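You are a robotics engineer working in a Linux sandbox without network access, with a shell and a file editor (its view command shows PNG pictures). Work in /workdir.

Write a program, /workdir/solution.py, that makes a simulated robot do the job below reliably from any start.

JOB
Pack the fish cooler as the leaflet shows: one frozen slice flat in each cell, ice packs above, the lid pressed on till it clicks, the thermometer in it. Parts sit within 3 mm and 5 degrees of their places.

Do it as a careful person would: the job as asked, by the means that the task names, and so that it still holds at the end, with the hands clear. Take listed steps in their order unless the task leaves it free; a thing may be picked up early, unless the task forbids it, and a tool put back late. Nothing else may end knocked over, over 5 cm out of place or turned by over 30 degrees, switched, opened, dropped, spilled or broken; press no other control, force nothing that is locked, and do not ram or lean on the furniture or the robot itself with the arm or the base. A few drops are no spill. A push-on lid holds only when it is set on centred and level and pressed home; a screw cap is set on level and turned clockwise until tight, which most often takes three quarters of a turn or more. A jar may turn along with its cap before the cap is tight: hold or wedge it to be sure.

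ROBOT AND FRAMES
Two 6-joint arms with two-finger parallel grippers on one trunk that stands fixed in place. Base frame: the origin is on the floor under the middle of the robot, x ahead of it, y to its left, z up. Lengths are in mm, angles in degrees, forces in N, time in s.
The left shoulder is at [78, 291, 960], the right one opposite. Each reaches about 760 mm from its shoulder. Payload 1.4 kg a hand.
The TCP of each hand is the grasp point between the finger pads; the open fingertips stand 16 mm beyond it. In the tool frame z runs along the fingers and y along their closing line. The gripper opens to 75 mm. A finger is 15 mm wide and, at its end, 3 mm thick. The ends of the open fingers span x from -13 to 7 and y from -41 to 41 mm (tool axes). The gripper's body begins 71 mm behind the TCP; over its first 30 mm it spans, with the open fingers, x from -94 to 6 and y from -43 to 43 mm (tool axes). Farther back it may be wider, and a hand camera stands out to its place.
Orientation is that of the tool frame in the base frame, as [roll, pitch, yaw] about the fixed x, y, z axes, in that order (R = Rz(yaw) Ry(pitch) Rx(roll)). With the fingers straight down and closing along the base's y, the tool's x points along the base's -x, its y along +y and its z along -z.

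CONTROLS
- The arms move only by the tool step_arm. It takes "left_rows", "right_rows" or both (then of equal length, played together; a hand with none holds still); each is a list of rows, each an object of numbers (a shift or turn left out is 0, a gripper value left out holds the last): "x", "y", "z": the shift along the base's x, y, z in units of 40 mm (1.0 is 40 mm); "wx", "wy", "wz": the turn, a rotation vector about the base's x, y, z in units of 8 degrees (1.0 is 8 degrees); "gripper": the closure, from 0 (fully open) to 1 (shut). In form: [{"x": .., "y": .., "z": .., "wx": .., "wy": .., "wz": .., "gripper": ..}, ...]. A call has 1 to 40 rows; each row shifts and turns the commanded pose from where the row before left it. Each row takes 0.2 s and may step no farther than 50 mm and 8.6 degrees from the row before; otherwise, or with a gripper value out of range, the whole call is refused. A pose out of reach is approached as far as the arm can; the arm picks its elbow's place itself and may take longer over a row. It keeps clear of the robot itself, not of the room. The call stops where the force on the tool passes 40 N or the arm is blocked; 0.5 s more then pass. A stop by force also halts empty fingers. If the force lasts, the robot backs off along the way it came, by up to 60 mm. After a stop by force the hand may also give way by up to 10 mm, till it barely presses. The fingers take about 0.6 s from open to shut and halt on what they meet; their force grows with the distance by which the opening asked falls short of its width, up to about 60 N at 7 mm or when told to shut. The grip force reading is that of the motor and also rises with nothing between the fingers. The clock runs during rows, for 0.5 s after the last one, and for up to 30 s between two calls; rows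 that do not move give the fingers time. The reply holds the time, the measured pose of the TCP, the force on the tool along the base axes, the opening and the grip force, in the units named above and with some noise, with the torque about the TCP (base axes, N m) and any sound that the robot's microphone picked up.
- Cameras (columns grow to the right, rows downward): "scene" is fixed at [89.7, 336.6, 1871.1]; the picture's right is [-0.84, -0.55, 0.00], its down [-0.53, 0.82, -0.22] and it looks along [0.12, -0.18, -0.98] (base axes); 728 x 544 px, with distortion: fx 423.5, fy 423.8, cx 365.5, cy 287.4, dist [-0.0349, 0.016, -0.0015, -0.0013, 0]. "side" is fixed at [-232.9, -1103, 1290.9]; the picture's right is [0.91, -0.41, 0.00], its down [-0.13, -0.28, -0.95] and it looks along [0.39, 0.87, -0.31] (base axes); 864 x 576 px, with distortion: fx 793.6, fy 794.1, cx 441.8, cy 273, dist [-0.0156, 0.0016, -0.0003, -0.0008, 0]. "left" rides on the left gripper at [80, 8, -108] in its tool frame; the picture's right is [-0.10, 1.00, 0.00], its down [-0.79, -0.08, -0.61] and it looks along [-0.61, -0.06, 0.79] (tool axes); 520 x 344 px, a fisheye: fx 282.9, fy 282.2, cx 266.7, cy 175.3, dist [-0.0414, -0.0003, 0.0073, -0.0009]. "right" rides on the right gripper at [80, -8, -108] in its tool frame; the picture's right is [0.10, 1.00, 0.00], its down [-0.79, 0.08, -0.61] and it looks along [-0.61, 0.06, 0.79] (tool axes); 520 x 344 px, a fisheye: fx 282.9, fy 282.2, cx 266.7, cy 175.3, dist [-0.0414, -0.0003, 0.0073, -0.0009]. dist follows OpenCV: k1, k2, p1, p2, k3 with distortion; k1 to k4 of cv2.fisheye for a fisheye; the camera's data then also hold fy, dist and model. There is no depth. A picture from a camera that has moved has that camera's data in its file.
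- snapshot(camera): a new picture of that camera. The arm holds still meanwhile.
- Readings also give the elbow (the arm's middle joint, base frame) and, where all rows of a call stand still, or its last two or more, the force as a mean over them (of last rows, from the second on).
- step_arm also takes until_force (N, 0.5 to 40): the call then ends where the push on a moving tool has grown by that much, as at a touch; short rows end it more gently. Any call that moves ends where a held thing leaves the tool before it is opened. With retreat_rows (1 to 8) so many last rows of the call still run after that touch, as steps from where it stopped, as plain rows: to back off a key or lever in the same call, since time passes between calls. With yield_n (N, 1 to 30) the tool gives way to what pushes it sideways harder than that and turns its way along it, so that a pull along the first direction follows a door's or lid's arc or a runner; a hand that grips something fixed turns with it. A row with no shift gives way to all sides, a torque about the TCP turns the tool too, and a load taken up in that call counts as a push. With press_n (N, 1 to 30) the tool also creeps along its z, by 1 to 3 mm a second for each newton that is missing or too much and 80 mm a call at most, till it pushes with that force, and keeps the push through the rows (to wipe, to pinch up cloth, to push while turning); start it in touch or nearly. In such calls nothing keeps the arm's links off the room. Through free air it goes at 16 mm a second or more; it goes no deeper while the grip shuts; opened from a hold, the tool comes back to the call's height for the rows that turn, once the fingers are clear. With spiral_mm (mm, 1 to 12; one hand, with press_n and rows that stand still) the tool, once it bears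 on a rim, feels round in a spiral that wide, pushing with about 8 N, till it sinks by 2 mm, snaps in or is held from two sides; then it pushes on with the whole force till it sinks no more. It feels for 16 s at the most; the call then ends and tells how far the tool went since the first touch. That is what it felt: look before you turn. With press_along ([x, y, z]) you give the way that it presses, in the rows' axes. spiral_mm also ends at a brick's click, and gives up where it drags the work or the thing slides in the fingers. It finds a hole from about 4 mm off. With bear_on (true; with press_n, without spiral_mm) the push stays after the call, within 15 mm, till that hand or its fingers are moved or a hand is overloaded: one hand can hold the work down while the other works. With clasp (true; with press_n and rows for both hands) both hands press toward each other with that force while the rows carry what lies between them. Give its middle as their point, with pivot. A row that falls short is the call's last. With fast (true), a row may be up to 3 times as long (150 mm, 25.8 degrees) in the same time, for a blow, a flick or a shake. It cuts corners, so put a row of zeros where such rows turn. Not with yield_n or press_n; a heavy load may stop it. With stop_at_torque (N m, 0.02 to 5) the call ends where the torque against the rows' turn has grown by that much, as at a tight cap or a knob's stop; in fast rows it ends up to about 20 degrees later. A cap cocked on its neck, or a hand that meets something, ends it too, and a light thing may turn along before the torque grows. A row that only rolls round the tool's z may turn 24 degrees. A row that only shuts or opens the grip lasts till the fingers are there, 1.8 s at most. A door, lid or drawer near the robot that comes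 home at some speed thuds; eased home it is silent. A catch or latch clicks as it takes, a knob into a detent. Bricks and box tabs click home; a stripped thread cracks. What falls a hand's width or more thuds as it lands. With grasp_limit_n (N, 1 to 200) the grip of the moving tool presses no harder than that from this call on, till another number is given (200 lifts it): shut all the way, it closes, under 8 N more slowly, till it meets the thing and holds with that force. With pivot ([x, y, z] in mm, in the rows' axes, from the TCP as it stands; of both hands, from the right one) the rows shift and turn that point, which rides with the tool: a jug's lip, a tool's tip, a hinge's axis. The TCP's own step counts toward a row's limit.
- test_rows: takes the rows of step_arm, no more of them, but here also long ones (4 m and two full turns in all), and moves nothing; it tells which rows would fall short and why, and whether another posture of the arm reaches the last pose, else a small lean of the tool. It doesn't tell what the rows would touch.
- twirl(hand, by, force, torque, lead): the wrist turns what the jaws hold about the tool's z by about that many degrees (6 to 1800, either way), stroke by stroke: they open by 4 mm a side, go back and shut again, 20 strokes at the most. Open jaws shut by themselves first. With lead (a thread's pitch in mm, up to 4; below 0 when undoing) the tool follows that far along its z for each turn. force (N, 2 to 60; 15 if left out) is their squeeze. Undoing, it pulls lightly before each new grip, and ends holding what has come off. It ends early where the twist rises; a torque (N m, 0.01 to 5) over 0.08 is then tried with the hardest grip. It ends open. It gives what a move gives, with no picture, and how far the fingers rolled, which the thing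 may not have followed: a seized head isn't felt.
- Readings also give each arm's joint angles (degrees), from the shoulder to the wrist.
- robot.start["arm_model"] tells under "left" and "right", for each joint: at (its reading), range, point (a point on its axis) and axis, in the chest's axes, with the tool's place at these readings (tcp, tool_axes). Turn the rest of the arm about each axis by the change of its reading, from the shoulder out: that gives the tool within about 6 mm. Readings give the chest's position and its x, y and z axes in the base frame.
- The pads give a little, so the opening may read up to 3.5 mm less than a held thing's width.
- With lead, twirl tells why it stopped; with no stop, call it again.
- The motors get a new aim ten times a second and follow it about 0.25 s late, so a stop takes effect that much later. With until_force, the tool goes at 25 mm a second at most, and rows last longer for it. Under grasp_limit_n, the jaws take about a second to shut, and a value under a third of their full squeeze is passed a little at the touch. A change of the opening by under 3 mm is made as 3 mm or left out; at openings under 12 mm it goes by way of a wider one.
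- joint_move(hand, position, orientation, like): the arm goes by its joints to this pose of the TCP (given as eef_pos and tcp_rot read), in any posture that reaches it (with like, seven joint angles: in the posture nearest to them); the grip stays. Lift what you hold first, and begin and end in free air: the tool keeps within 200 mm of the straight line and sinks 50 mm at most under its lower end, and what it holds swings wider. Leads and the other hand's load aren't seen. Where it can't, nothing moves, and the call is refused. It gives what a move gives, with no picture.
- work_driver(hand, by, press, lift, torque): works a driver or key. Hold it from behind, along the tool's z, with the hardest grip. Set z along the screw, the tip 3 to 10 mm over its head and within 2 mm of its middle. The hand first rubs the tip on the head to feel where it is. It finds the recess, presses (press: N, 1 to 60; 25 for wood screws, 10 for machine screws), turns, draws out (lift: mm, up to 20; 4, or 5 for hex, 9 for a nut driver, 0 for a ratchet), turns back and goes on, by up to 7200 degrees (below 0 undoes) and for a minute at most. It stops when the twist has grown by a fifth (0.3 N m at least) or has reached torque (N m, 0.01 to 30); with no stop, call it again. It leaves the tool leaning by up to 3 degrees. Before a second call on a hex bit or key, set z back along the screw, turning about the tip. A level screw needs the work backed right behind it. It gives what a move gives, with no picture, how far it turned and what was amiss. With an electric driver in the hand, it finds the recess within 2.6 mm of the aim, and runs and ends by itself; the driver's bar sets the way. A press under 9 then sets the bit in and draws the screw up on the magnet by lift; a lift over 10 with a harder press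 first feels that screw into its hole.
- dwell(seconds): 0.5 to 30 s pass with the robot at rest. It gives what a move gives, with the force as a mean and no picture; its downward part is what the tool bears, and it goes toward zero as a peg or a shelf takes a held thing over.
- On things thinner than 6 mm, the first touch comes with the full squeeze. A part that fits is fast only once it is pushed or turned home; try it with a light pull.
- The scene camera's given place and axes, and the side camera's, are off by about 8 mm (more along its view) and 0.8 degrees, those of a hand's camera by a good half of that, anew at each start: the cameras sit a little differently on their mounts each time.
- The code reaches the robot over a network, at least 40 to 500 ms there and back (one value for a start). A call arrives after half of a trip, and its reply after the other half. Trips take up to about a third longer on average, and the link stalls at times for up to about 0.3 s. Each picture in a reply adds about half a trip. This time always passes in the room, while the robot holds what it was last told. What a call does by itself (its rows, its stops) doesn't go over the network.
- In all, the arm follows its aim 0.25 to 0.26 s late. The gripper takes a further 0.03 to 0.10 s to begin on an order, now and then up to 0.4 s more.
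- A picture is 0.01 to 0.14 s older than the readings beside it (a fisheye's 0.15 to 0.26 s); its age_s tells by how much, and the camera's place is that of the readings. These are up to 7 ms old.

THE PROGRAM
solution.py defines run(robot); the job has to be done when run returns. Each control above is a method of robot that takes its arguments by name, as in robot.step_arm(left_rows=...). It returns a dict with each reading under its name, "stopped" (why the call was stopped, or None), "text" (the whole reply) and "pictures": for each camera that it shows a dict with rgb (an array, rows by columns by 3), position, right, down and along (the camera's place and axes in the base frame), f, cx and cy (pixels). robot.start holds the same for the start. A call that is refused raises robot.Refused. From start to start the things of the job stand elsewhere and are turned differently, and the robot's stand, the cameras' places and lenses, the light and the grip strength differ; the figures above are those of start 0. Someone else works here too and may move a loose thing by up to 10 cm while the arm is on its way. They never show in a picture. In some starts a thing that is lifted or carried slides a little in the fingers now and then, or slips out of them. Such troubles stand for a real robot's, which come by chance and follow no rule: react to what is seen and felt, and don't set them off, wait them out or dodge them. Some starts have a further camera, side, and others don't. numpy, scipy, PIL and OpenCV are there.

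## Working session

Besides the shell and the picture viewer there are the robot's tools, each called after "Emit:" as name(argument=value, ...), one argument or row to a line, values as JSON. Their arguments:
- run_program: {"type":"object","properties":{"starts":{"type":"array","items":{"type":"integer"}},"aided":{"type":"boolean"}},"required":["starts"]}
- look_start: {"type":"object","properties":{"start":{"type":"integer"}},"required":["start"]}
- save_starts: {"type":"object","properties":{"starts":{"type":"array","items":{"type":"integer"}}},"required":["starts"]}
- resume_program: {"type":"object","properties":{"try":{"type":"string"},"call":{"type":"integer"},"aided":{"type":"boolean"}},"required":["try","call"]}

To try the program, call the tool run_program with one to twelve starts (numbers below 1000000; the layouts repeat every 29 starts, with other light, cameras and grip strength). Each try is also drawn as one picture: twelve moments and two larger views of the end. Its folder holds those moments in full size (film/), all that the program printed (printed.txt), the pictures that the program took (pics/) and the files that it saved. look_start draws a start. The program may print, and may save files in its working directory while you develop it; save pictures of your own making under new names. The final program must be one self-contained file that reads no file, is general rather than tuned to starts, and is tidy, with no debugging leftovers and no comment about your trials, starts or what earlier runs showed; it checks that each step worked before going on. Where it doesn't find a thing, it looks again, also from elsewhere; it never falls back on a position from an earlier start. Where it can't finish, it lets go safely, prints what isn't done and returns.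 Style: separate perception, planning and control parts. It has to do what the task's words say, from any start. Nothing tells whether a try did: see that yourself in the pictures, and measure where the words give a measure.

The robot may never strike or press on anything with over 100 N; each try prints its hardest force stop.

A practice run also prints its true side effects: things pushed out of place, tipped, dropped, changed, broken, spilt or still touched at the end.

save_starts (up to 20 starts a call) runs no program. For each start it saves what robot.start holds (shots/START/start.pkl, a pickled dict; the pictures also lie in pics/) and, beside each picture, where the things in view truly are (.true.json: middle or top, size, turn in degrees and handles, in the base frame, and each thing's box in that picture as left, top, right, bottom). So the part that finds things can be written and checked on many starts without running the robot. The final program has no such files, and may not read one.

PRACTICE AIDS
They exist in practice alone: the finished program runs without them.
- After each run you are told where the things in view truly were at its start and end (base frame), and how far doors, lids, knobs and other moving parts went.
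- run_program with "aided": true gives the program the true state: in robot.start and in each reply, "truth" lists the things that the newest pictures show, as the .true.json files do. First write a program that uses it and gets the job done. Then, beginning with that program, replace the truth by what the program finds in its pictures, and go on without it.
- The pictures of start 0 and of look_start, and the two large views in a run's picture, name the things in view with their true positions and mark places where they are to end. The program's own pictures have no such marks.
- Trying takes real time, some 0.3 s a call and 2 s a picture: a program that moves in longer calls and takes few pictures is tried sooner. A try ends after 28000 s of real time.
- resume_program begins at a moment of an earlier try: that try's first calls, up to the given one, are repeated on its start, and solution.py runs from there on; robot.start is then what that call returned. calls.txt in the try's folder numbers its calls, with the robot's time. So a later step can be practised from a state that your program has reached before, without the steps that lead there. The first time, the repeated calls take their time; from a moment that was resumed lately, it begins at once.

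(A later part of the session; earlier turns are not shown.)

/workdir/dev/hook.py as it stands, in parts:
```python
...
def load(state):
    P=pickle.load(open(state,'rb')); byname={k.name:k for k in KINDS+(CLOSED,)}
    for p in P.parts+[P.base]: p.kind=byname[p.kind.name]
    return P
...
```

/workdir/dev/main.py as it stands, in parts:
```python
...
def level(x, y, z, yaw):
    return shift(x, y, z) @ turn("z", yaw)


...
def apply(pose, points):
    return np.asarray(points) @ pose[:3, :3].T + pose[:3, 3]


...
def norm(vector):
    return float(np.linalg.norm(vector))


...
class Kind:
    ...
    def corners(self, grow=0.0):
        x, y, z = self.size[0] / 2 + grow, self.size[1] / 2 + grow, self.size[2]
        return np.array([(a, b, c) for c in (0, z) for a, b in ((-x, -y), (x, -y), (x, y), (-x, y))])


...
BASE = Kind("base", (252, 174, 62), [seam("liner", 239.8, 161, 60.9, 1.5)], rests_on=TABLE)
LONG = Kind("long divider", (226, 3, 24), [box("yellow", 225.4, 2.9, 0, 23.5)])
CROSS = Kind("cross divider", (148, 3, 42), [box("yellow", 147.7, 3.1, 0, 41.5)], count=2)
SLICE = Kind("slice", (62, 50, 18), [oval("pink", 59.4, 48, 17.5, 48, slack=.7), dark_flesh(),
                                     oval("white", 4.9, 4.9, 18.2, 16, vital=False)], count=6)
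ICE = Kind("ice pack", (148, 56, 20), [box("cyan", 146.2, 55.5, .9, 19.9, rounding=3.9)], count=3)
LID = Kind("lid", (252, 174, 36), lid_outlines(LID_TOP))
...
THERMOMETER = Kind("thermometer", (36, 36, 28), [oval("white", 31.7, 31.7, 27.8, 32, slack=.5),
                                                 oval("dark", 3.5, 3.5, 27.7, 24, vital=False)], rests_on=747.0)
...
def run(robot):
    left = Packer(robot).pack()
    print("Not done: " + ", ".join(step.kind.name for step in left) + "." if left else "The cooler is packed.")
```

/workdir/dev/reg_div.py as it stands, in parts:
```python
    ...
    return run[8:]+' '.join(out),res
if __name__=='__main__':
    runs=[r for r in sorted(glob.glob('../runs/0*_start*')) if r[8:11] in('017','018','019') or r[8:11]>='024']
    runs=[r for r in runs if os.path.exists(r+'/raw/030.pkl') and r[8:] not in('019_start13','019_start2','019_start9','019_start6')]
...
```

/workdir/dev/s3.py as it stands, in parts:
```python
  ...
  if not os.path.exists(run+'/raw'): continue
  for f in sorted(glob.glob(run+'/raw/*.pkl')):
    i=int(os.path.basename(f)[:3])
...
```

View /workdir/v/a.png

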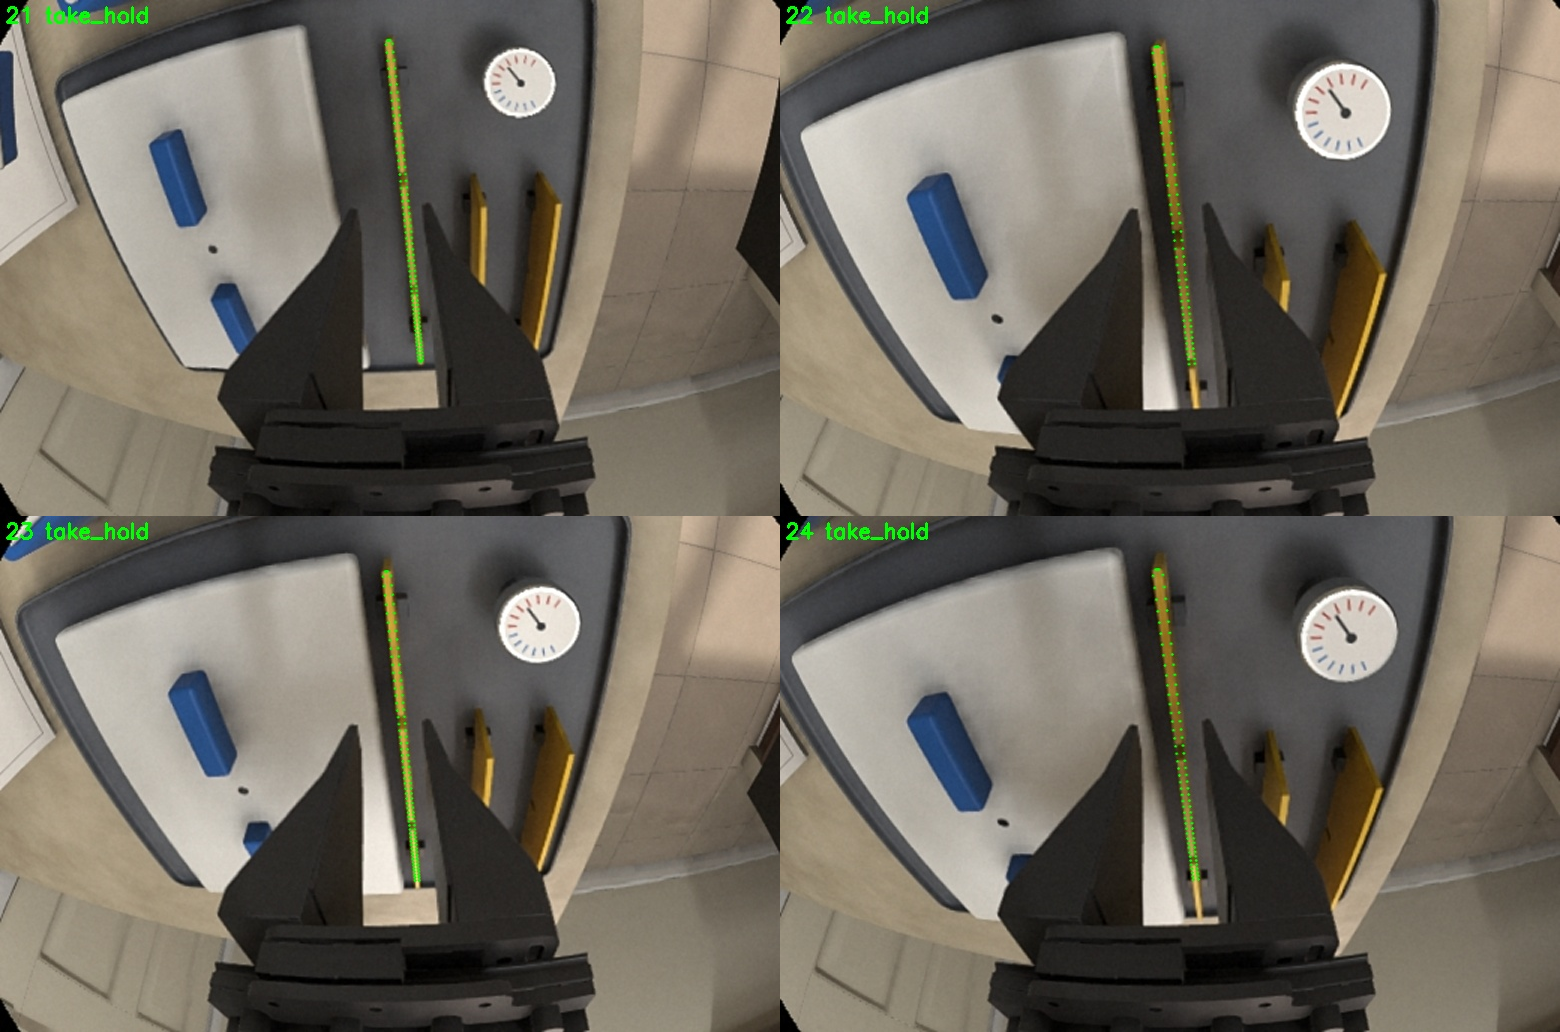

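```bash
cd /workdir/dev; cat > mv1.py <<'EOF'
import sys,glob,pickle,os,re
from main import *
from multiprocessing import Pool
np.set_printoptions(precision=0,suppress=True,linewidth=220)
def kind_of(n):
    for k in (LID,LONG,CROSS,ICE,SLICE,THERMOMETER,BASE):
        if k.name in n: return k
def poly(t):
    k=kind_of(t['name']); P=level(*t['centre'],t['yaw']+(90 if k in(SLICE,ICE) else 0))
    c=apply(P,k.corners()[:4])[:,:2]
    return np.vstack([np.linspace(a,b,40) for a,b in zip(c,np.roll(c,-1,0))])
def job(run):
    last={}; out=[]
    for f in sorted(glob.glob(run+'/raw/*.pkl')):
        try: d=pickle.load(open(f,'rb'))
        except Exception as e: return run[8:]+' err'
        for t in d['truth'] or []:
            if kind_of(t['name']) is None: continue
            n=t['name']; o=last.get(n)
            if o is not None:
                dd=np.subtract(t['centre'],o['centre'])
                base=last.get([k for k in last if 'base' in k][0]) if any('base' in k for k in last) else None
                if 8<norm(dd[:2])<110 and abs(dd[2])<1.5 and (o['centre'][2]<760+kind_of(n).size[2]/2-14):
                    p=poly(t); near=min(((np.linalg.norm(p[:,None]-poly(u)[None],axis=2).min(),m) for m,u in last.items() if m!=n),default=None)
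                    out.append(f"#{f[-7:-4]} {n} {dd[:2]} yaw {t['yaw']-o['yaw']:.0f} gap {near[0]:.0f} {near[1]}")
            last[n]=t
    return run[8:]+': '+'; '.join(out)
if __name__=='__main__':
    runs=[r for r in sorted(glob.glob('../runs/0*_start*')) if os.path.exists(r+'/raw/020.pkl')]
    with Pool(2) as p:
        for o in p.imap(job,runs): print(o)
EOF
export OMP_NUM_THREADS=1 OPENBLAS_NUM_THREADS=1; timeout 500 python3 mv1.py
```

```text
009_start19: #000 cross divider [-40.   0.] yaw 0 gap 77 long divider; #000 frozen fish slice [  0. -92.] yaw -14 gap 172 blue cooler base; #000 frozen fish slice [  1. -92.] yaw 9 gap 258 blue cooler base; #000 frozen fish slice [  0. -92.] yaw 14 gap 163 blue cooler base; #000 frozen fish slice [  2. -91.] yaw 171 gap 253 blue cooler base; #000 ice pack [  1. -92.] yaw 0 gap 47 frozen fish slice; #000 ice pack [  0. -92.] yaw 0 gap 22 frozen fish slice; #001 cross divider [40.  0.] yaw 0 gap 37 long divider; #001 cross divider [-40.   0.] yaw 0 gap 43 round thermometer; #001 frozen fish slice [  0. -92.] yaw -14 gap 117 ice pack; #001 frozen fish slice [  1. -92.] yaw 9 gap 107 ice pack; #001 frozen fish slice [  0. -92.] yaw 14 gap 47 ice pack; #001 frozen fish slice [  2. -91.] yaw 171 gap 22 ice pack; #001 ice pack [  1. -92.] yaw 0 gap 47 frozen fish slice; #001 ice pack [  0. -92.] yaw 0 gap 22 frozen fish slice; #002 cross divider [40.  0.] yaw 0 gap 37 long divider; #002 cross divider [-40.   0.] yaw 0 gap 43 round thermometer; #002 frozen fish slice [  0. -92.] yaw -14 gap 117 ice pack; #002 frozen fish slice [  1. -92.] yaw 9 gap 107 ice pack; #002 frozen fish slice [  0. -92.] yaw 14 gap 47 ice pack; #002 frozen fish slice [  2. -91.] yaw 171 gap 22 ice pack; #002 ice pack [  1. -92.] yaw 0 gap 47 frozen fish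 slice; #002 ice pack [  0. -92.] yaw 0 gap 22 frozen fish slice; #003 cross divider [40.  0.] yaw 0 gap 37 long divider; #003 cross divider [-40.   0.] yaw 0 gap 43 round thermometer; #003 frozen fish slice [  0. -92.] yaw -14 gap 117 ice pack; #003 frozen fish slice [  1. -92.] yaw 9 gap 107 ice pack; #003 frozen fish slice [  0. -92.] yaw 14 gap 47 ice pack; #003 frozen fish slice [  2. -91.] yaw 171 gap 22 ice pack; #003 ice pack [  1. -92.] yaw 0 gap 47 frozen fish slice; #003 ice pack [  0. -92.] yaw 0 gap 22 frozen fish slice; #004 cross divider [40.  0.] yaw 0 gap 37 long divider; #004 cross divider [-40.   0.] yaw 0 gap 43 round thermometer; #004 frozen fish slice [  0. -92.] yaw -14 gap 117 ice pack; #004 frozen fish slice [  1. -92.] yaw 9 gap 107 ice pack; #004 frozen fish slice [  0. -92.] yaw 14 gap 47 ice pack; #004 frozen fish slice [  2. -91.] yaw 171 gap 22 ice pack; #004 ice pack [  1. -92.] yaw 0 gap 47 frozen fish slice; #004 ice pack [  0. -92.] yaw 0 gap 22 frozen fish slice; #005 cross divider [40.  0.] yaw 0 gap 37 long divider; #005 cross divider [-40.   0.] yaw 0 gap 43 round thermometer; #005 frozen fish slice [  0. -92.] yaw -14 gap 117 ice pack; #005 frozen fish slice [  1. -92.] yaw 9 gap 107 ice pack; #005 frozen fish slice [  0. -92.] yaw 14 gap 47 ice pack; #005 frozen fish slice [  2. -91.] yaw 171 gap 22 ice pack; #005 ice pack [  1. -92.] yaw 0 gap 47 frozen fish slice; #005 ice pack [  0. -92.] yaw 0 gap 22 frozen fish slice; #006 cross divider [40.  0.] yaw 0 gap 37 long divider; #006 cross divider [-40.   0.] yaw 0 gap 43 round thermometer; #006 frozen fish slice [  0. -92.] yaw -14 gap 117 ice pack; #006 frozen fish slice [  1. -92.] yaw 9 gap 107 ice pack; #006 frozen fish slice [  0. -92.] yaw 14 gap 47 ice pack; #006 frozen fish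 slice [  2. -91.] yaw 171 gap 22 ice pack; #006 ice pack [  1. -92.] yaw 0 gap 47 frozen fish slice; #006 ice pack [  0. -92.] yaw 0 gap 22 frozen fish slice; #007 cross divider [40.  0.] yaw 0 gap 37 long divider; #007 cross divider [-40.   0.] yaw 0 gap 43 round thermometer; #007 frozen fish slice [  0. -92.] yaw -14 gap 117 ice pack; #007 frozen fish slice [  1. -92.] yaw 9 gap 107 ice pack; #007 frozen fish slice [  0. -92.] yaw 14 gap 47 ice pack; #007 frozen fish slice [  2. -91.] yaw 171 gap 22 ice pack; #007 ice pack [  1. -92.] yaw 0 gap 47 frozen fish slice; #007 ice pack [  0. -92.] yaw 0 gap 22 frozen fish slice; #008 cross divider [40.  0.] yaw 0 gap 37 long divider; #008 cross divider [-40.   0.] yaw 0 gap 43 round thermometer; #008 frozen fish slice [  0. -92.] yaw -14 gap 117 ice pack; #008 frozen fish slice [  1. -92.] yaw 9 gap 107 ice pack; #008 frozen fish slice [  0. -92.] yaw 14 gap 47 ice pack; #008 frozen fish slice [  2. -91.] yaw 171 gap 22 ice pack; #008 ice pack [  1. -92.] yaw 0 gap 47 frozen fish slice; #008 ice pack [  0. -92.] yaw 0 gap 22 frozen fish slice; #009 cross divider [40.  0.] yaw 0 gap 37 long divider; #009 cross divider [-40.   0.] yaw 0 gap 43 round thermometer; #009 frozen fish slice [  0. -92.] yaw -14 gap 117 ice pack; #009 frozen fish slice [  1. -92.] yaw 9 gap 107 ice pack; #009 frozen fish slice [  0. -92.] yaw 14 gap 47 ice pack; #009 frozen fish slice [  2. -91.] yaw 171 gap 22 ice pack; #009 ice pack [  1. -92.] yaw 0 gap 47 frozen fish slice; #009 ice pack [  0. -92.] yaw 0 gap 22 frozen fish slice; #010 cross divider [40.  0.] yaw 0 gap 37 long divider; #010 cross divider [-40.   0.] yaw 0 gap 43 round thermometer; #010 frozen fish slice [  0. -92.] yaw -14 gap 117 ice pack; #010 frozen fish slice [  1. -92.] yaw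 9 gap 107 ice pack; #010 frozen fish slice [  0. -92.] yaw 14 gap 47 ice pack; #010 frozen fish slice [  2. -91.] yaw 171 gap 22 ice pack; #010 ice pack [  1. -92.] yaw 0 gap 47 frozen fish slice; #010 ice pack [  0. -92.] yaw 0 gap 22 frozen fish slice; #011 cross divider [40.  0.] yaw 0 gap 37 long divider; #011 cross divider [-40.   0.] yaw 0 gap 43 round thermometer; #011 frozen fish slice [  0. -92.] yaw -14 gap 117 ice pack; #011 frozen fish slice [  1. -92.] yaw 9 gap 107 ice pack; #011 frozen fish slice [  0. -92.] yaw 14 gap 47 ice pack; #011 frozen fish slice [  2. -91.] yaw 171 gap 22 ice pack; #011 ice pack [  1. -92.] yaw 0 gap 47 frozen fish slice; #011 ice pack [  0. -92.] yaw 0 gap 22 frozen fish slice; #012 cross divider [40.  0.] yaw 0 gap 37 long divider; #012 cross divider [-40.   0.] yaw 0 gap 43 round thermometer; #012 frozen fish slice [  0. -92.] yaw -14 gap 117 ice pack; #012 frozen fish slice [  1. -92.] yaw 9 gap 107 ice pack; #012 frozen fish slice [  0. -92.] yaw 14 gap 47 ice pack; #012 frozen fish slice [  2. -91.] yaw 171 gap 22 ice pack; #012 ice pack [  1. -92.] yaw 0 gap 47 frozen fish slice; #012 ice pack [  0. -92.] yaw 0 gap 22 frozen fish slice; #013 cross divider [40.  0.] yaw 0 gap 37 long divider; #013 cross divider [-40.   0.] yaw 0 gap 43 round thermometer; #013 frozen fish slice [  0. -92.] yaw -14 gap 117 ice pack; #013 frozen fish slice [  1. -92.] yaw 9 gap 107 ice pack; #013 frozen fish slice [  0. -92.] yaw 14 gap 47 ice pack; #013 frozen fish slice [  2. -91.] yaw 171 gap 22 ice pack; #013 ice pack [  1. -92.] yaw 0 gap 47 frozen fish slice; #013 ice pack [  0. -92.] yaw 0 gap 22 frozen fish slice; #014 cross divider [40.  0.] yaw 0 gap 37 long divider; #014 cross divider [-40.   0.] yaw 0 gap 43 round thermometer; #014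 frozen fish slice [  0. -92.] yaw -14 gap 117 ice pack; #014 frozen fish slice [  1. -92.] yaw 9 gap 107 ice pack; #014 frozen fish slice [  0. -92.] yaw 14 gap 47 ice pack; #014 frozen fish slice [  2. -91.] yaw 171 gap 22 ice pack; #014 ice pack [  1. -92.] yaw 0 gap 47 frozen fish slice; #014 ice pack [  0. -92.] yaw 0 gap 22 frozen fish slice; #015 cross divider [40.  0.] yaw 0 gap 37 long divider; #015 cross divider [-40.   0.] yaw 0 gap 43 round thermometer; #015 frozen fish slice [  0. -92.] yaw -14 gap 117 ice pack; #015 frozen fish slice [  1. -92.] yaw 9 gap 107 ice pack; #015 frozen fish slice [  0. -92.] yaw 14 gap 47 ice pack; #015 frozen fish slice [  2. -91.] yaw 171 gap 22 ice pack; #015 ice pack [  1. -92.] yaw 0 gap 47 frozen fish slice; #015 ice pack [  0. -92.] yaw 0 gap 22 frozen fish slice; #016 cross divider [40.  0.] yaw 0 gap 37 long divider; #016 cross divider [-40.   0.] yaw 0 gap 43 round thermometer; #016 frozen fish slice [  0. -92.] yaw -14 gap 117 ice pack; #016 frozen fish slice [  1. -92.] yaw 9 gap 107 ice pack; #016 frozen fish slice [  0. -92.] yaw 14 gap 47 ice pack; #016 frozen fish slice [  2. -91.] yaw 171 gap 22 ice pack; #016 ice pack [  1. -92.] yaw 0 gap 47 frozen fish slice; #016 ice pack [  0. -92.] yaw 0 gap 22 frozen fish slice; #017 cross divider [40.  0.] yaw 0 gap 37 long divider; #017 cross divider [-40.   0.] yaw 0 gap 43 round thermometer; #017 frozen fish slice [  0. -92.] yaw -14 gap 117 ice pack; #017 frozen fish slice [  1. -92.] yaw 9 gap 107 ice pack; #017 frozen fish slice [  0. -92.] yaw 14 gap 47 ice pack; #017 frozen fish slice [  2. -91.] yaw 171 gap 22 ice pack; #017 ice pack [  1. -92.] yaw 0 gap 47 frozen fish slice; #017 ice pack [  0. -92.] yaw 0 gap 22 frozen fish slice; #018 cross divider [40.  0.]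 yaw 0 gap 37 long divider; #018 cross divider [-40.   0.] yaw 0 gap 43 round thermometer; #018 frozen fish slice [  0. -92.] yaw -14 gap 117 ice pack; #018 frozen fish slice [  1. -92.] yaw 9 gap 107 ice pack; #018 frozen fish slice [  0. -92.] yaw 14 gap 47 ice pack; #018 frozen fish slice [  2. -91.] yaw 171 gap 22 ice pack; #018 ice pack [  1. -92.] yaw 0 gap 47 frozen fish slice; #018 ice pack [  0. -92.] yaw 0 gap 22 frozen fish slice; #019 cross divider [40.  0.] yaw 0 gap 37 long divider; #019 cross divider [-40.   0.] yaw 0 gap 43 round thermometer; #019 frozen fish slice [  0. -92.] yaw -14 gap 117 ice pack; #019 frozen fish slice [  1. -92.] yaw 9 gap 107 ice pack; #019 frozen fish slice [  0. -92.] yaw 14 gap 47 ice pack; #019 frozen fish slice [  2. -91.] yaw 171 gap 22 ice pack; #019 ice pack [  1. -92.] yaw 0 gap 47 frozen fish slice; #019 ice pack [  0. -92.] yaw 0 gap 22 frozen fish slice; #020 cross divider [40.  0.] yaw 0 gap 37 long divider; #020 cross divider [-40.   0.] yaw 0 gap 43 round thermometer; #020 frozen fish slice [  0. -92.] yaw -14 gap 117 ice pack; #020 frozen fish slice [  1. -92.] yaw 9 gap 107 ice pack; #020 frozen fish slice [  0. -92.] yaw 14 gap 47 ice pack; #020 frozen fish slice [  2. -91.] yaw 171 gap 22 ice pack; #020 ice pack [  1. -92.] yaw 0 gap 47 frozen fish slice; #020 ice pack [  0. -92.] yaw 0 gap 22 frozen fish slice; #021 cross divider [40.  0.] yaw 0 gap 37 long divider; #021 cross divider [-40.   0.] yaw 0 gap 43 round thermometer; #021 frozen fish slice [  0. -92.] yaw -14 gap 117 ice pack; #021 frozen fish slice [  1. -92.] yaw 9 gap 107 ice pack; #021 frozen fish slice [  0. -92.] yaw 14 gap 47 ice pack; #021 frozen fish slice [  2. -91.] yaw 171 gap 22 ice pack; #021 ice pack [  1. -92.] yaw 0 gap 47 frozen fish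 slice; #021 ice pack [  0. -92.] yaw 0 gap 22 frozen fish slice; #022 cross divider [41.  0.] yaw 0 gap 43 round thermometer; #022 cross divider [-40.   0.] yaw 0 gap 43 round thermometer; #022 frozen fish slice [  0. -92.] yaw -14 gap 117 ice pack; #022 frozen fish slice [  1. -92.] yaw 9 gap 107 ice pack; #022 frozen fish slice [  0. -92.] yaw 14 gap 47 ice pack; #022 frozen fish slice [  2. -91.] yaw 171 gap 22 ice pack; #022 ice pack [  1. -92.] yaw 0 gap 47 frozen fish slice; #022 ice pack [  0. -92.] yaw 0 gap 22 frozen fish slice; #023 cross divider [40.  0.] yaw 0 gap 43 round thermometer; #023 cross divider [-40.   0.] yaw 0 gap 43 round thermometer; #023 frozen fish slice [  0. -92.] yaw -14 gap 117 ice pack; #023 frozen fish slice [  1. -92.] yaw 9 gap 107 ice pack; #023 frozen fish slice [  0. -92.] yaw 14 gap 47 ice pack; #023 frozen fish slice [  2. -91.] yaw 171 gap 22 ice pack; #023 ice pack [  1. -92.] yaw 0 gap 47 frozen fish slice; #023 ice pack [  0. -92.] yaw 0 gap 22 frozen fish slice; #024 cross divider [40.  0.] yaw 0 gap 43 round thermometer; #024 cross divider [-40.   0.] yaw 0 gap 43 round thermometer; #024 frozen fish slice [  0. -92.] yaw -14 gap 117 ice pack; #024 frozen fish slice [  1. -92.] yaw 9 gap 107 ice pack; #024 frozen fish slice [  0. -92.] yaw 14 gap 47 ice pack; #024 frozen fish slice [  2. -91.] yaw 171 gap 22 ice pack; #024 ice pack [  1. -92.] yaw 0 gap 47 frozen fish slice; #024 ice pack [  0. -92.] yaw 0 gap 22 frozen fish slice; #025 cross divider [40.  0.] yaw 0 gap 43 round thermometer; #025 cross divider [-40.   0.] yaw 0 gap 43 round thermometer; #025 frozen fish slice [  0. -92.] yaw -14 gap 117 ice pack; #025 frozen fish slice [  1. -92.] yaw 9 gap 107 ice pack; #025 frozen fish slice [  0. -92.] yaw 14 gap 47 ice pack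; #025 frozen fish slice [  2. -91.] yaw 171 gap 22 ice pack; #025 ice pack [  1. -92.] yaw 0 gap 47 frozen fish slice; #025 ice pack [  0. -92.] yaw 0 gap 22 frozen fish slice; #026 cross divider [40.  0.] yaw 0 gap 43 round thermometer; #026 cross divider [-40.   0.] yaw 0 gap 43 round thermometer; #026 frozen fish slice [  0. -92.] yaw -14 gap 117 ice pack; #026 frozen fish slice [  1. -92.] yaw 9 gap 107 ice pack; #026 frozen fish slice [  0. -92.] yaw 14 gap 47 ice pack; #026 frozen fish slice [  2. -91.] yaw 171 gap 22 ice pack; #026 ice pack [  1. -92.] yaw 0 gap 47 frozen fish slice; #026 ice pack [  0. -92.] yaw 0 gap 22 frozen fish slice; #027 cross divider [40.  0.] yaw 0 gap 43 round thermometer; #027 frozen fish slice [  0. -92.] yaw -14 gap 117 ice pack; #027 frozen fish slice [  1. -92.] yaw 9 gap 107 ice pack; #027 frozen fish slice [  0. -92.] yaw 14 gap 47 ice pack; #027 frozen fish slice [  2. -91.] yaw 171 gap 22 ice pack; #027 ice pack [  1. -92.] yaw 0 gap 47 frozen fish slice; #027 ice pack [  0. -92.] yaw 0 gap 22 frozen fish slice; #028 frozen fish slice [  0. -92.] yaw -14 gap 117 ice pack; #028 frozen fish slice [  1. -92.] yaw 9 gap 107 ice pack; #028 frozen fish slice [  0. -92.] yaw 14 gap 47 ice pack; #028 frozen fish slice [  2. -91.] yaw 171 gap 22 ice pack; #028 ice pack [  1. -92.] yaw 0 gap 47 frozen fish slice; #028 ice pack [  0. -92.] yaw 0 gap 22 frozen fish slice; #029 frozen fish slice [  0. -92.] yaw -14 gap 117 ice pack; #029 frozen fish slice [  1. -92.] yaw 9 gap 107 ice pack; #029 frozen fish slice [  0. -92.] yaw 14 gap 47 ice pack; #029 frozen fish slice [  2. -91.] yaw 171 gap 22 ice pack; #029 ice pack [  1. -92.] yaw 0 gap 47 frozen fish slice; #029 ice pack [  0. -92.] yaw 0 gap 22 frozen fish slice; #030 frozen fish slice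 [  0. -92.] yaw -14 gap 117 ice pack; #030 frozen fish slice [  1. -92.] yaw 9 gap 107 ice pack; #030 frozen fish slice [  0. -92.] yaw 14 gap 47 ice pack; #030 frozen fish slice [  2. -91.] yaw 171 gap 22 ice pack; #030 ice pack [  1. -92.] yaw 0 gap 47 frozen fish slice; #030 ice pack [  0. -92.] yaw 0 gap 22 frozen fish slice; #031 frozen fish slice [  0. -92.] yaw -14 gap 117 ice pack; #031 frozen fish slice [  1. -92.] yaw 9 gap 107 ice pack; #031 frozen fish slice [  0. -92.] yaw 14 gap 47 ice pack; #031 frozen fish slice [  2. -91.] yaw 171 gap 22 ice pack; #031 ice pack [  1. -92.] yaw 0 gap 47 frozen fish slice; #031 ice pack [  0. -92.] yaw 0 gap 22 frozen fish slice; #032 frozen fish slice [  0. -92.] yaw -14 gap 117 ice pack; #032 frozen fish slice [  1. -92.] yaw 9 gap 107 ice pack; #032 frozen fish slice [  0. -92.] yaw 14 gap 47 ice pack; #032 frozen fish slice [  2. -91.] yaw 171 gap 22 ice pack; #032 ice pack [  1. -92.] yaw 0 gap 47 frozen fish slice; #032 ice pack [  0. -92.] yaw 0 gap 22 frozen fish slice; #033 frozen fish slice [  0. -92.] yaw -14 gap 117 ice pack; #033 frozen fish slice [  1. -92.] yaw 9 gap 107 ice pack; #033 frozen fish slice [  0. -92.] yaw 14 gap 47 ice pack; #033 frozen fish slice [  2. -91.] yaw 171 gap 22 ice pack; #033 ice pack [  1. -92.] yaw 0 gap 47 frozen fish slice; #033 ice pack [  0. -92.] yaw 0 gap 22 frozen fish slice; #034 frozen fish slice [  0. -92.] yaw -14 gap 117 ice pack; #034 frozen fish slice [  1. -92.] yaw 9 gap 107 ice pack; #034 frozen fish slice [  0. -92.] yaw 14 gap 47 ice pack; #034 frozen fish slice [  2. -91.] yaw 171 gap 22 ice pack; #034 ice pack [  1. -92.] yaw 0 gap 47 frozen fish slice; #034 ice pack [  0. -92.] yaw 0 gap 22 frozen fish slice; #035 frozen fish slice [  0. -92.] yaw -14 gap 117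 ice pack; #035 frozen fish slice [  1. -92.] yaw 9 gap 107 ice pack; #035 frozen fish slice [  0. -92.] yaw 14 gap 47 ice pack; #035 frozen fish slice [  2. -91.] yaw 171 gap 22 ice pack; #035 ice pack [  1. -92.] yaw 0 gap 47 frozen fish slice; #035 ice pack [  0. -92.] yaw 0 gap 22 frozen fish slice; #036 frozen fish slice [  0. -92.] yaw -14 gap 117 ice pack; #036 frozen fish slice [  1. -92.] yaw 9 gap 107 ice pack; #036 frozen fish slice [  0. -92.] yaw 14 gap 47 ice pack; #036 frozen fish slice [  2. -91.] yaw 171 gap 22 ice pack; #036 ice pack [  1. -92.] yaw 0 gap 47 frozen fish slice; #036 ice pack [  0. -92.] yaw 0 gap 22 frozen fish slice; #037 frozen fish slice [  0. -92.] yaw -14 gap 117 ice pack; #037 frozen fish slice [  1. -92.] yaw 9 gap 107 ice pack; #037 ice pack [  1. -92.] yaw 0 gap 47 frozen fish slice; #037 ice pack [  0. -92.] yaw 0 gap 22 frozen fish slice; #038 frozen fish slice [  0. -92.] yaw -14 gap 117 ice pack; #038 frozen fish slice [  1. -92.] yaw 9 gap 107 ice pack; #038 ice pack [  1. -92.] yaw 0 gap 47 frozen fish slice; #038 ice pack [  0. -92.] yaw 0 gap 22 frozen fish slice; #039 frozen fish slice [  0. -92.] yaw -14 gap 117 ice pack; #039 frozen fish slice [  1. -92.] yaw 9 gap 107 ice pack; #039 ice pack [  1. -92.] yaw 0 gap 47 frozen fish slice; #039 ice pack [  0. -92.] yaw 0 gap 22 frozen fish slice; #040 frozen fish slice [  0. -92.] yaw -14 gap 117 ice pack; #040 frozen fish slice [  1. -92.] yaw 9 gap 107 ice pack; #040 ice pack [  1. -92.] yaw 0 gap 47 frozen fish slice; #040 ice pack [  0. -92.] yaw 0 gap 22 frozen fish slice; #041 frozen fish slice [  0. -92.] yaw -14 gap 117 ice pack; #041 frozen fish slice [  1. -92.] yaw 9 gap 107 ice pack; #041 ice pack [  1. -92.] yaw 0 gap 47 frozen fish slice; #041 ice pack [  0.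 -92.] yaw 0 gap 22 frozen fish slice; #042 frozen fish slice [  0. -92.] yaw -14 gap 117 ice pack; #042 frozen fish slice [  1. -92.] yaw 9 gap 107 ice pack; #042 ice pack [  1. -92.] yaw 0 gap 47 frozen fish slice; #042 ice pack [  0. -92.] yaw 0 gap 22 frozen fish slice; #043 frozen fish slice [  0. -92.] yaw -14 gap 117 ice pack; #043 frozen fish slice [  1. -92.] yaw 9 gap 107 ice pack; #043 ice pack [  1. -92.] yaw 0 gap 47 frozen fish slice; #043 ice pack [  0. -92.] yaw 0 gap 22 frozen fish slice; #044 frozen fish slice [  0. -92.] yaw -14 gap 117 ice pack; #044 frozen fish slice [  1. -92.] yaw 9 gap 107 ice pack; #044 ice pack [  1. -92.] yaw 0 gap 47 frozen fish slice; #044 ice pack [  0. -92.] yaw 0 gap 22 frozen fish slice; #045 frozen fish slice [  0. -92.] yaw -14 gap 117 ice pack; #045 frozen fish slice [  1. -92.] yaw 9 gap 107 ice pack; #045 ice pack [  1. -92.] yaw 0 gap 47 frozen fish slice; #045 ice pack [  0. -92.] yaw 0 gap 22 frozen fish slice; #046 frozen fish slice [  0. -92.] yaw -14 gap 117 ice pack; #046 frozen fish slice [  1. -92.] yaw 9 gap 107 ice pack; #046 ice pack [  1. -92.] yaw 0 gap 47 frozen fish slice; #046 ice pack [  0. -92.] yaw 0 gap 22 frozen fish slice; #047 frozen fish slice [  0. -92.] yaw -14 gap 117 ice pack; #047 frozen fish slice [  1. -92.] yaw 9 gap 107 ice pack; #047 ice pack [  1. -92.] yaw 0 gap 47 frozen fish slice; #047 ice pack [  0. -92.] yaw 0 gap 22 frozen fish slice; #048 frozen fish slice [  0. -92.] yaw -14 gap 117 ice pack; #048 frozen fish slice [  1. -92.] yaw 9 gap 107 ice pack; #048 ice pack [  1. -92.] yaw 0 gap 47 frozen fish slice; #048 ice pack [  0. -92.] yaw 0 gap 22 frozen fish slice; #049 frozen fish slice [  0. -92.] yaw -14 gap 117 ice pack; #049 frozen fish slice [  1. -92.] yaw 9 gap 107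 ice pack; #049 ice pack [  1. -92.] yaw 0 gap 158 blue cooler base; #049 ice pack [  0. -92.] yaw 0 gap 250 blue cooler base; #050 frozen fish slice [  0. -92.] yaw -14 gap 117 ice pack; #050 frozen fish slice [  1. -92.] yaw 9 gap 107 ice pack; #050 ice pack [  1. -92.] yaw 0 gap 158 blue cooler base; #050 ice pack [  0. -92.] yaw 0 gap 250 blue cooler base
< truncated lines 2-43 >
...ooler base; #090 ice pack [  0. -92.] yaw 0 gap 240 blue cooler base; #091 ice pack [  0. -92.] yaw 0 gap 149 blue cooler base; #091 ice pack [  0. -92.] yaw 0 gap 240 blue cooler base; #092 ice pack [  0. -92.] yaw 0 gap 149 blue cooler base; #092 ice pack [  0. -92.] yaw 0 gap 240 blue cooler base; #093 ice pack [  0. -92.] yaw 0 gap 149 blue cooler base; #093 ice pack [  0. -92.] yaw 0 gap 240 blue cooler base; #094 ice pack [  0. -92.] yaw 0 gap 149 blue cooler base; #094 ice pack [  0. -92.] yaw 0 gap 240 blue cooler base; #095 ice pack [  0. -92.] yaw 0 gap 149 blue cooler base; #095 ice pack [  0. -92.] yaw 0 gap 240 blue cooler base; #096 ice pack [  0. -92.] yaw 0 gap 149 blue cooler base; #096 ice pack [  0. -92.] yaw 0 gap 240 blue cooler base; #097 ice pack [  0. -92.] yaw 0 gap 149 blue cooler base; #097 ice pack [  0. -92.] yaw 0 gap 240 blue cooler base; #098 ice pack [  0. -92.] yaw 0 gap 149 blue cooler base; #098 ice pack [  0. -92.] yaw 0 gap 240 blue cooler base; #099 ice pack [  0. -92.] yaw 0 gap 149 blue cooler base; #099 ice pack [  0. -92.] yaw 0 gap 240 blue cooler base; #100 ice pack [  0. -92.] yaw 0 gap 149 blue cooler base; #100 ice pack [  0. -92.] yaw 0 gap 240 blue cooler base; #101 ice pack [  0. -92.] yaw 0 gap 149 blue cooler base; #101 ice pack [  0. -92.] yaw 0 gap 240 blue cooler base; #102 ice pack [  0. -92.] yaw 0 gap 149 blue cooler base; #102 ice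 pack [  0. -92.] yaw 0 gap 240 blue cooler base; #103 ice pack [  0. -92.] yaw 0 gap 149 blue cooler base; #103 ice pack [  0. -92.] yaw 0 gap 240 blue cooler base; #104 ice pack [  0. -92.] yaw 0 gap 149 blue cooler base; #104 ice pack [  0. -92.] yaw 0 gap 240 blue cooler base; #105 ice pack [  0. -92.] yaw 0 gap 149 blue cooler base; #105 ice pack [  0. -92.] yaw 0 gap 240 blue cooler base; #106 ice pack [  0. -92.] yaw 0 gap 149 blue cooler base; #106 ice pack [  0. -92.] yaw 0 gap 240 blue cooler base; #107 ice pack [  0. -92.] yaw 0 gap 149 blue cooler base; #107 ice pack [  0. -92.] yaw 0 gap 240 blue cooler base; #108 ice pack [  0. -92.] yaw 0 gap 149 blue cooler base; #108 ice pack [  0. -92.] yaw 0 gap 240 blue cooler base; #109 ice pack [  0. -92.] yaw 0 gap 149 blue cooler base; #109 ice pack [  0. -92.] yaw 0 gap 240 blue cooler base; #110 ice pack [  0. -92.] yaw 0 gap 149 blue cooler base; #110 ice pack [  0. -92.] yaw 0 gap 240 blue cooler base; #111 ice pack [  0. -92.] yaw 0 gap 149 blue cooler base; #111 ice pack [  0. -92.] yaw 0 gap 240 blue cooler base; #112 ice pack [  0. -92.] yaw 0 gap 149 blue cooler base; #112 ice pack [  0. -92.] yaw 0 gap 240 blue cooler base; #113 ice pack [  0. -92.] yaw 0 gap 149 blue cooler base; #113 ice pack [  0. -92.] yaw 0 gap 240 blue cooler base; #114 ice pack [  0. -92.] yaw 0 gap 149 blue cooler base; #114 ice pack [  0. -92.] yaw 0 gap 240 blue cooler base; #115 ice pack [  0. -92.] yaw 0 gap 149 blue cooler base; #115 ice pack [  0. -92.] yaw 0 gap 240 blue cooler base; #116 ice pack [  0. -92.] yaw 0 gap 149 blue cooler base; #116 ice pack [  0. -92.] yaw 0 gap 240 blue cooler base; #117 ice pack [  0. -92.] yaw 0 gap 149 blue cooler base; #117 ice pack [  0. -92.] yaw 0 gap 240 blue cooler base; #118 ice pack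 [  0. -92.] yaw 0 gap 149 blue cooler base; #118 ice pack [  0. -92.] yaw 0 gap 240 blue cooler base; #119 ice pack [  0. -92.] yaw 0 gap 149 blue cooler base; #119 ice pack [  0. -92.] yaw 0 gap 240 blue cooler base; #120 ice pack [  0. -92.] yaw 0 gap 149 blue cooler base; #120 ice pack [  0. -92.] yaw 0 gap 240 blue cooler base; #121 ice pack [  0. -92.] yaw 0 gap 149 blue cooler base; #121 ice pack [  0. -92.] yaw 0 gap 240 blue cooler base; #122 ice pack [  0. -92.] yaw 0 gap 149 blue cooler base; #122 ice pack [  0. -92.] yaw 0 gap 240 blue cooler base; #123 ice pack [  0. -92.] yaw 0 gap 149 blue cooler base; #123 ice pack [  0. -92.] yaw 0 gap 240 blue cooler base; #124 ice pack [  0. -92.] yaw 0 gap 149 blue cooler base; #124 ice pack [  0. -92.] yaw 0 gap 240 blue cooler base; #125 ice pack [  0. -92.] yaw 0 gap 149 blue cooler base; #125 ice pack [  0. -92.] yaw 0 gap 240 blue cooler base; #126 ice pack [  0. -92.] yaw 0 gap 149 blue cooler base; #126 ice pack [  0. -92.] yaw 0 gap 240 blue cooler base; #127 ice pack [  0. -92.] yaw 0 gap 149 blue cooler base; #127 ice pack [  0. -92.] yaw 0 gap 240 blue cooler base; #128 ice pack [  0. -92.] yaw 0 gap 149 blue cooler base; #128 ice pack [  0. -92.] yaw 0 gap 240 blue cooler base; #129 ice pack [  0. -92.] yaw 0 gap 149 blue cooler base; #129 ice pack [  0. -92.] yaw 0 gap 240 blue cooler base; #130 ice pack [  0. -92.] yaw 0 gap 149 blue cooler base; #130 ice pack [  0. -92.] yaw 0 gap 240 blue cooler base; #131 ice pack [  0. -92.] yaw 0 gap 149 blue cooler base; #131 ice pack [  0. -92.] yaw 0 gap 240 blue cooler base; #132 ice pack [  0. -92.] yaw 0 gap 149 blue cooler base; #132 ice pack [  0. -92.] yaw 0 gap 240 blue cooler base; #133 ice pack [  0. -92.] yaw 0 gap 149 blue cooler base; #133 ice pack [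  0. -92.] yaw 0 gap 240 blue cooler base; #134 ice pack [  0. -92.] yaw 0 gap 149 blue cooler base; #134 ice pack [  0. -92.] yaw 0 gap 240 blue cooler base; #135 ice pack [  0. -92.] yaw 0 gap 149 blue cooler base; #135 ice pack [  0. -92.] yaw 0 gap 240 blue cooler base; #136 ice pack [  0. -92.] yaw 0 gap 149 blue cooler base; #136 ice pack [  0. -92.] yaw 0 gap 240 blue cooler base; #137 ice pack [  0. -92.] yaw 0 gap 149 blue cooler base; #137 ice pack [  0. -92.] yaw 0 gap 240 blue cooler base; #138 ice pack [  0. -92.] yaw 0 gap 149 blue cooler base; #138 ice pack [  0. -92.] yaw 0 gap 240 blue cooler base; #139 ice pack [  0. -92.] yaw 0 gap 149 blue cooler base; #139 ice pack [  0. -92.] yaw 0 gap 240 blue cooler base; #140 ice pack [  0. -92.] yaw 0 gap 149 blue cooler base; #140 ice pack [  0. -92.] yaw 0 gap 240 blue cooler base; #141 ice pack [  0. -92.] yaw 0 gap 149 blue cooler base; #141 ice pack [  0. -92.] yaw 0 gap 240 blue cooler base; #142 ice pack [  0. -92.] yaw 0 gap 149 blue cooler base; #142 ice pack [  0. -92.] yaw 0 gap 240 blue cooler base; #143 ice pack [  0. -92.] yaw 0 gap 149 blue cooler base; #143 ice pack [  0. -92.] yaw 0 gap 240 blue cooler base; #144 ice pack [  0. -92.] yaw 0 gap 149 blue cooler base; #144 ice pack [  0. -92.] yaw 0 gap 240 blue cooler base; #145 ice pack [  0. -92.] yaw 0 gap 149 blue cooler base; #145 ice pack [  0. -92.] yaw 0 gap 240 blue cooler base; #146 ice pack [  0. -92.] yaw 0 gap 149 blue cooler base; #146 ice pack [  0. -92.] yaw 0 gap 240 blue cooler base; #147 ice pack [  0. -92.] yaw 0 gap 149 blue cooler base; #147 ice pack [  0. -92.] yaw 0 gap 240 blue cooler base; #148 ice pack [  0. -92.] yaw 0 gap 149 blue cooler base; #148 ice pack [  0. -92.] yaw 0 gap 240 blue cooler base; #149 ice pack [  0.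 -92.] yaw 0 gap 149 blue cooler base; #149 ice pack [  0. -92.] yaw 0 gap 240 blue cooler base; #150 ice pack [  0. -92.] yaw 0 gap 149 blue cooler base; #150 ice pack [  0. -92.] yaw 0 gap 240 blue cooler base; #151 ice pack [  0. -92.] yaw 0 gap 149 blue cooler base; #151 ice pack [  0. -92.] yaw 0 gap 240 blue cooler base; #152 ice pack [  0. -92.] yaw 0 gap 149 blue cooler base; #152 ice pack [  0. -92.] yaw 0 gap 240 blue cooler base; #153 ice pack [  0. -92.] yaw 0 gap 149 blue cooler base; #153 ice pack [  0. -92.] yaw 0 gap 240 blue cooler base; #154 ice pack [  0. -92.] yaw 0 gap 149 blue cooler base; #154 ice pack [  0. -92.] yaw 0 gap 240 blue cooler base; #155 ice pack [  0. -92.] yaw 0 gap 149 blue cooler base; #155 ice pack [  0. -92.] yaw 0 gap 240 blue cooler base; #156 ice pack [  0. -92.] yaw 0 gap 149 blue cooler base; #156 ice pack [  0. -92.] yaw 0 gap 240 blue cooler base; #157 ice pack [  0. -92.] yaw 0 gap 149 blue cooler base; #157 ice pack [  0. -92.] yaw 0 gap 240 blue cooler base; #158 ice pack [  0. -92.] yaw 0 gap 149 blue cooler base; #158 ice pack [  0. -92.] yaw 0 gap 240 blue cooler base; #159 ice pack [  0. -92.] yaw 0 gap 149 blue cooler base; #159 ice pack [  0. -92.] yaw 0 gap 240 blue cooler base; #160 ice pack [  0. -92.] yaw 0 gap 149 blue cooler base; #160 ice pack [  0. -92.] yaw 0 gap 240 blue cooler base; #161 ice pack [  0. -92.] yaw 0 gap 149 blue cooler base; #161 ice pack [  0. -92.] yaw 0 gap 240 blue cooler base; #162 ice pack [  0. -92.] yaw 0 gap 149 blue cooler base; #162 ice pack [  0. -92.] yaw 0 gap 240 blue cooler base; #163 ice pack [  0. -92.] yaw 0 gap 149 blue cooler base; #163 ice pack [  0. -92.] yaw 0 gap 240 blue cooler base; #164 ice pack [  0. -92.] yaw 0 gap 149 blue cooler base; #164 ice pack [  0. -92.]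 yaw 0 gap 240 blue cooler base; #165 ice pack [  0. -92.] yaw 0 gap 149 blue cooler base; #165 ice pack [  0. -92.] yaw 0 gap 240 blue cooler base; #166 ice pack [  0. -92.] yaw 0 gap 149 blue cooler base; #166 ice pack [  0. -92.] yaw 0 gap 240 blue cooler base; #167 ice pack [  0. -92.] yaw 0 gap 149 blue cooler base; #167 ice pack [  0. -92.] yaw 0 gap 240 blue cooler base; #168 ice pack [  0. -92.] yaw 0 gap 149 blue cooler base; #168 ice pack [  0. -92.] yaw 0 gap 240 blue cooler base; #169 ice pack [  0. -92.] yaw 0 gap 149 blue cooler base; #169 ice pack [  0. -92.] yaw 0 gap 240 blue cooler base; #170 ice pack [  0. -92.] yaw 0 gap 149 blue cooler base; #170 ice pack [  0. -92.] yaw 0 gap 240 blue cooler base; #171 ice pack [  0. -92.] yaw 0 gap 149 blue cooler base; #171 ice pack [  0. -92.] yaw 0 gap 240 blue cooler base; #172 ice pack [  0. -92.] yaw 0 gap 149 blue cooler base; #172 ice pack [  0. -92.] yaw 0 gap 240 blue cooler base; #173 ice pack [  0. -92.] yaw 0 gap 149 blue cooler base; #173 ice pack [  0. -92.] yaw 0 gap 240 blue cooler base; #174 ice pack [  0. -92.] yaw 0 gap 149 blue cooler base; #174 ice pack [  0. -92.] yaw 0 gap 240 blue cooler base; #175 ice pack [  0. -92.] yaw 0 gap 149 blue cooler base; #175 ice pack [  0. -92.] yaw 0 gap 240 blue cooler base; #176 ice pack [  0. -92.] yaw 0 gap 149 blue cooler base; #176 ice pack [  0. -92.] yaw 0 gap 240 blue cooler base; #177 ice pack [  0. -92.] yaw 0 gap 149 blue cooler base; #177 ice pack [  0. -92.] yaw 0 gap 240 blue cooler base; #178 ice pack [  0. -92.] yaw 0 gap 149 blue cooler base; #178 ice pack [  0. -92.] yaw 0 gap 240 blue cooler base
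```

```bash
cd /workdir/dev; cat > mv1.py <<'EOF'
import sys,glob,pickle,os,re
from main import *
from multiprocessing import Pool
np.set_printoptions(precision=0,suppress=True,linewidth=220)
def kind_of(n):
    for k in (THERMOMETER,LID,LONG,CROSS,ICE,SLICE,BASE):
        if k.name in n: return k
def poly(t):
    k=kind_of(t['name']); P=level(*t['centre'],t['yaw']+(90 if k in(SLICE,ICE) else 0))
    c=apply(P,k.corners()[:4])[:,:2]
    return np.vstack([np.linspace(a,b,40) for a,b in zip(c,np.roll(c,-1,0))])
def job(run):
    first=[]; out=[]; n=0
    for f in sorted(glob.glob(run+'/raw/*.pkl'))[:45]:
        try: d=pickle.load(open(f,'rb'))
        except Exception as e: return ''
        T=[t for t in d['truth'] or [] if kind_of(t['name'])]
        if not first: first=list(T); continue
        for t in T:
            same=[o for o in first if o['name']==t['name']]
            if not same: first.append(t); continue
            o=min(same,key=lambda o:norm(np.subtract(t['centre'],o['centre'])))
            dd=np.subtract(t['centre'],o['centre'])
            if 8<norm(dd[:2])<110 and abs(dd[2])<1.5 and len(out)<2:
                p=poly(t); near=min((np.linalg.norm(p[:,None]-poly(u)[None],axis=2).min(),u['name']) for u in T if u is not t)
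                out.append(f"#{f[-7:-4]} {kind_of(t['name']).name} {dd[:2]} yaw {t['yaw']-o['yaw']:.0f} gap {near[0]:.0f} {near[1][-8:]}"); first.append(t)
    return run[8:]+': '+'; '.join(out) if out else ''
if __name__=='__main__':
    runs=[r for r in sorted(glob.glob('../runs/0*_start*')) if os.path.exists(r+'/raw/020.pkl')]
    print(len(runs))
    with Pool(2) as p:
        for o in p.imap(job,runs):
            if o: print(o)
EOF
export OMP_NUM_THREADS=1 OPENBLAS_NUM_THREADS=1; timeout 500 python3 mv1.py | cut -c1-160 | head -40
```

```text
43
010_start19: #043 slice [17. 39.] yaw -18 gap 9 ice pack
010_start5: #023 long divider [-5. 21.] yaw 2 gap 37  divider; #023 cross divider [-7. 19.] yaw 2 gap 37  divider
015_start5: #022 base [-79.   6.] yaw 0 gap 44 oler lid
017_start5: #022 base [-77.   6.] yaw 0 gap 44 oler lid
018_start16: #040 slice [ 15. -26.] yaw 2 gap 8 ice pack
018_start24: #023 base [-74.   3.] yaw 0 gap 61 ice pack
019_start18: #021 base [-18.   4.] yaw 0 gap 47 oler lid
019_start21: #020 base [-36.   2.] yaw 0 gap 44 oler lid
019_start26: #022 base [-76.   5.] yaw 0 gap 49 oler lid
019_start6: #023 base [-55.   1.] yaw -1 gap 37 oler lid
024_start21: #020 base [-36.   2.] yaw 0 gap 44 oler lid
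024_start35: #023 base [-55.   2.] yaw 0 gap 38 oler lid
025_start65: #022 lid [-29.   7.] yaw 0 gap 11  divider
```

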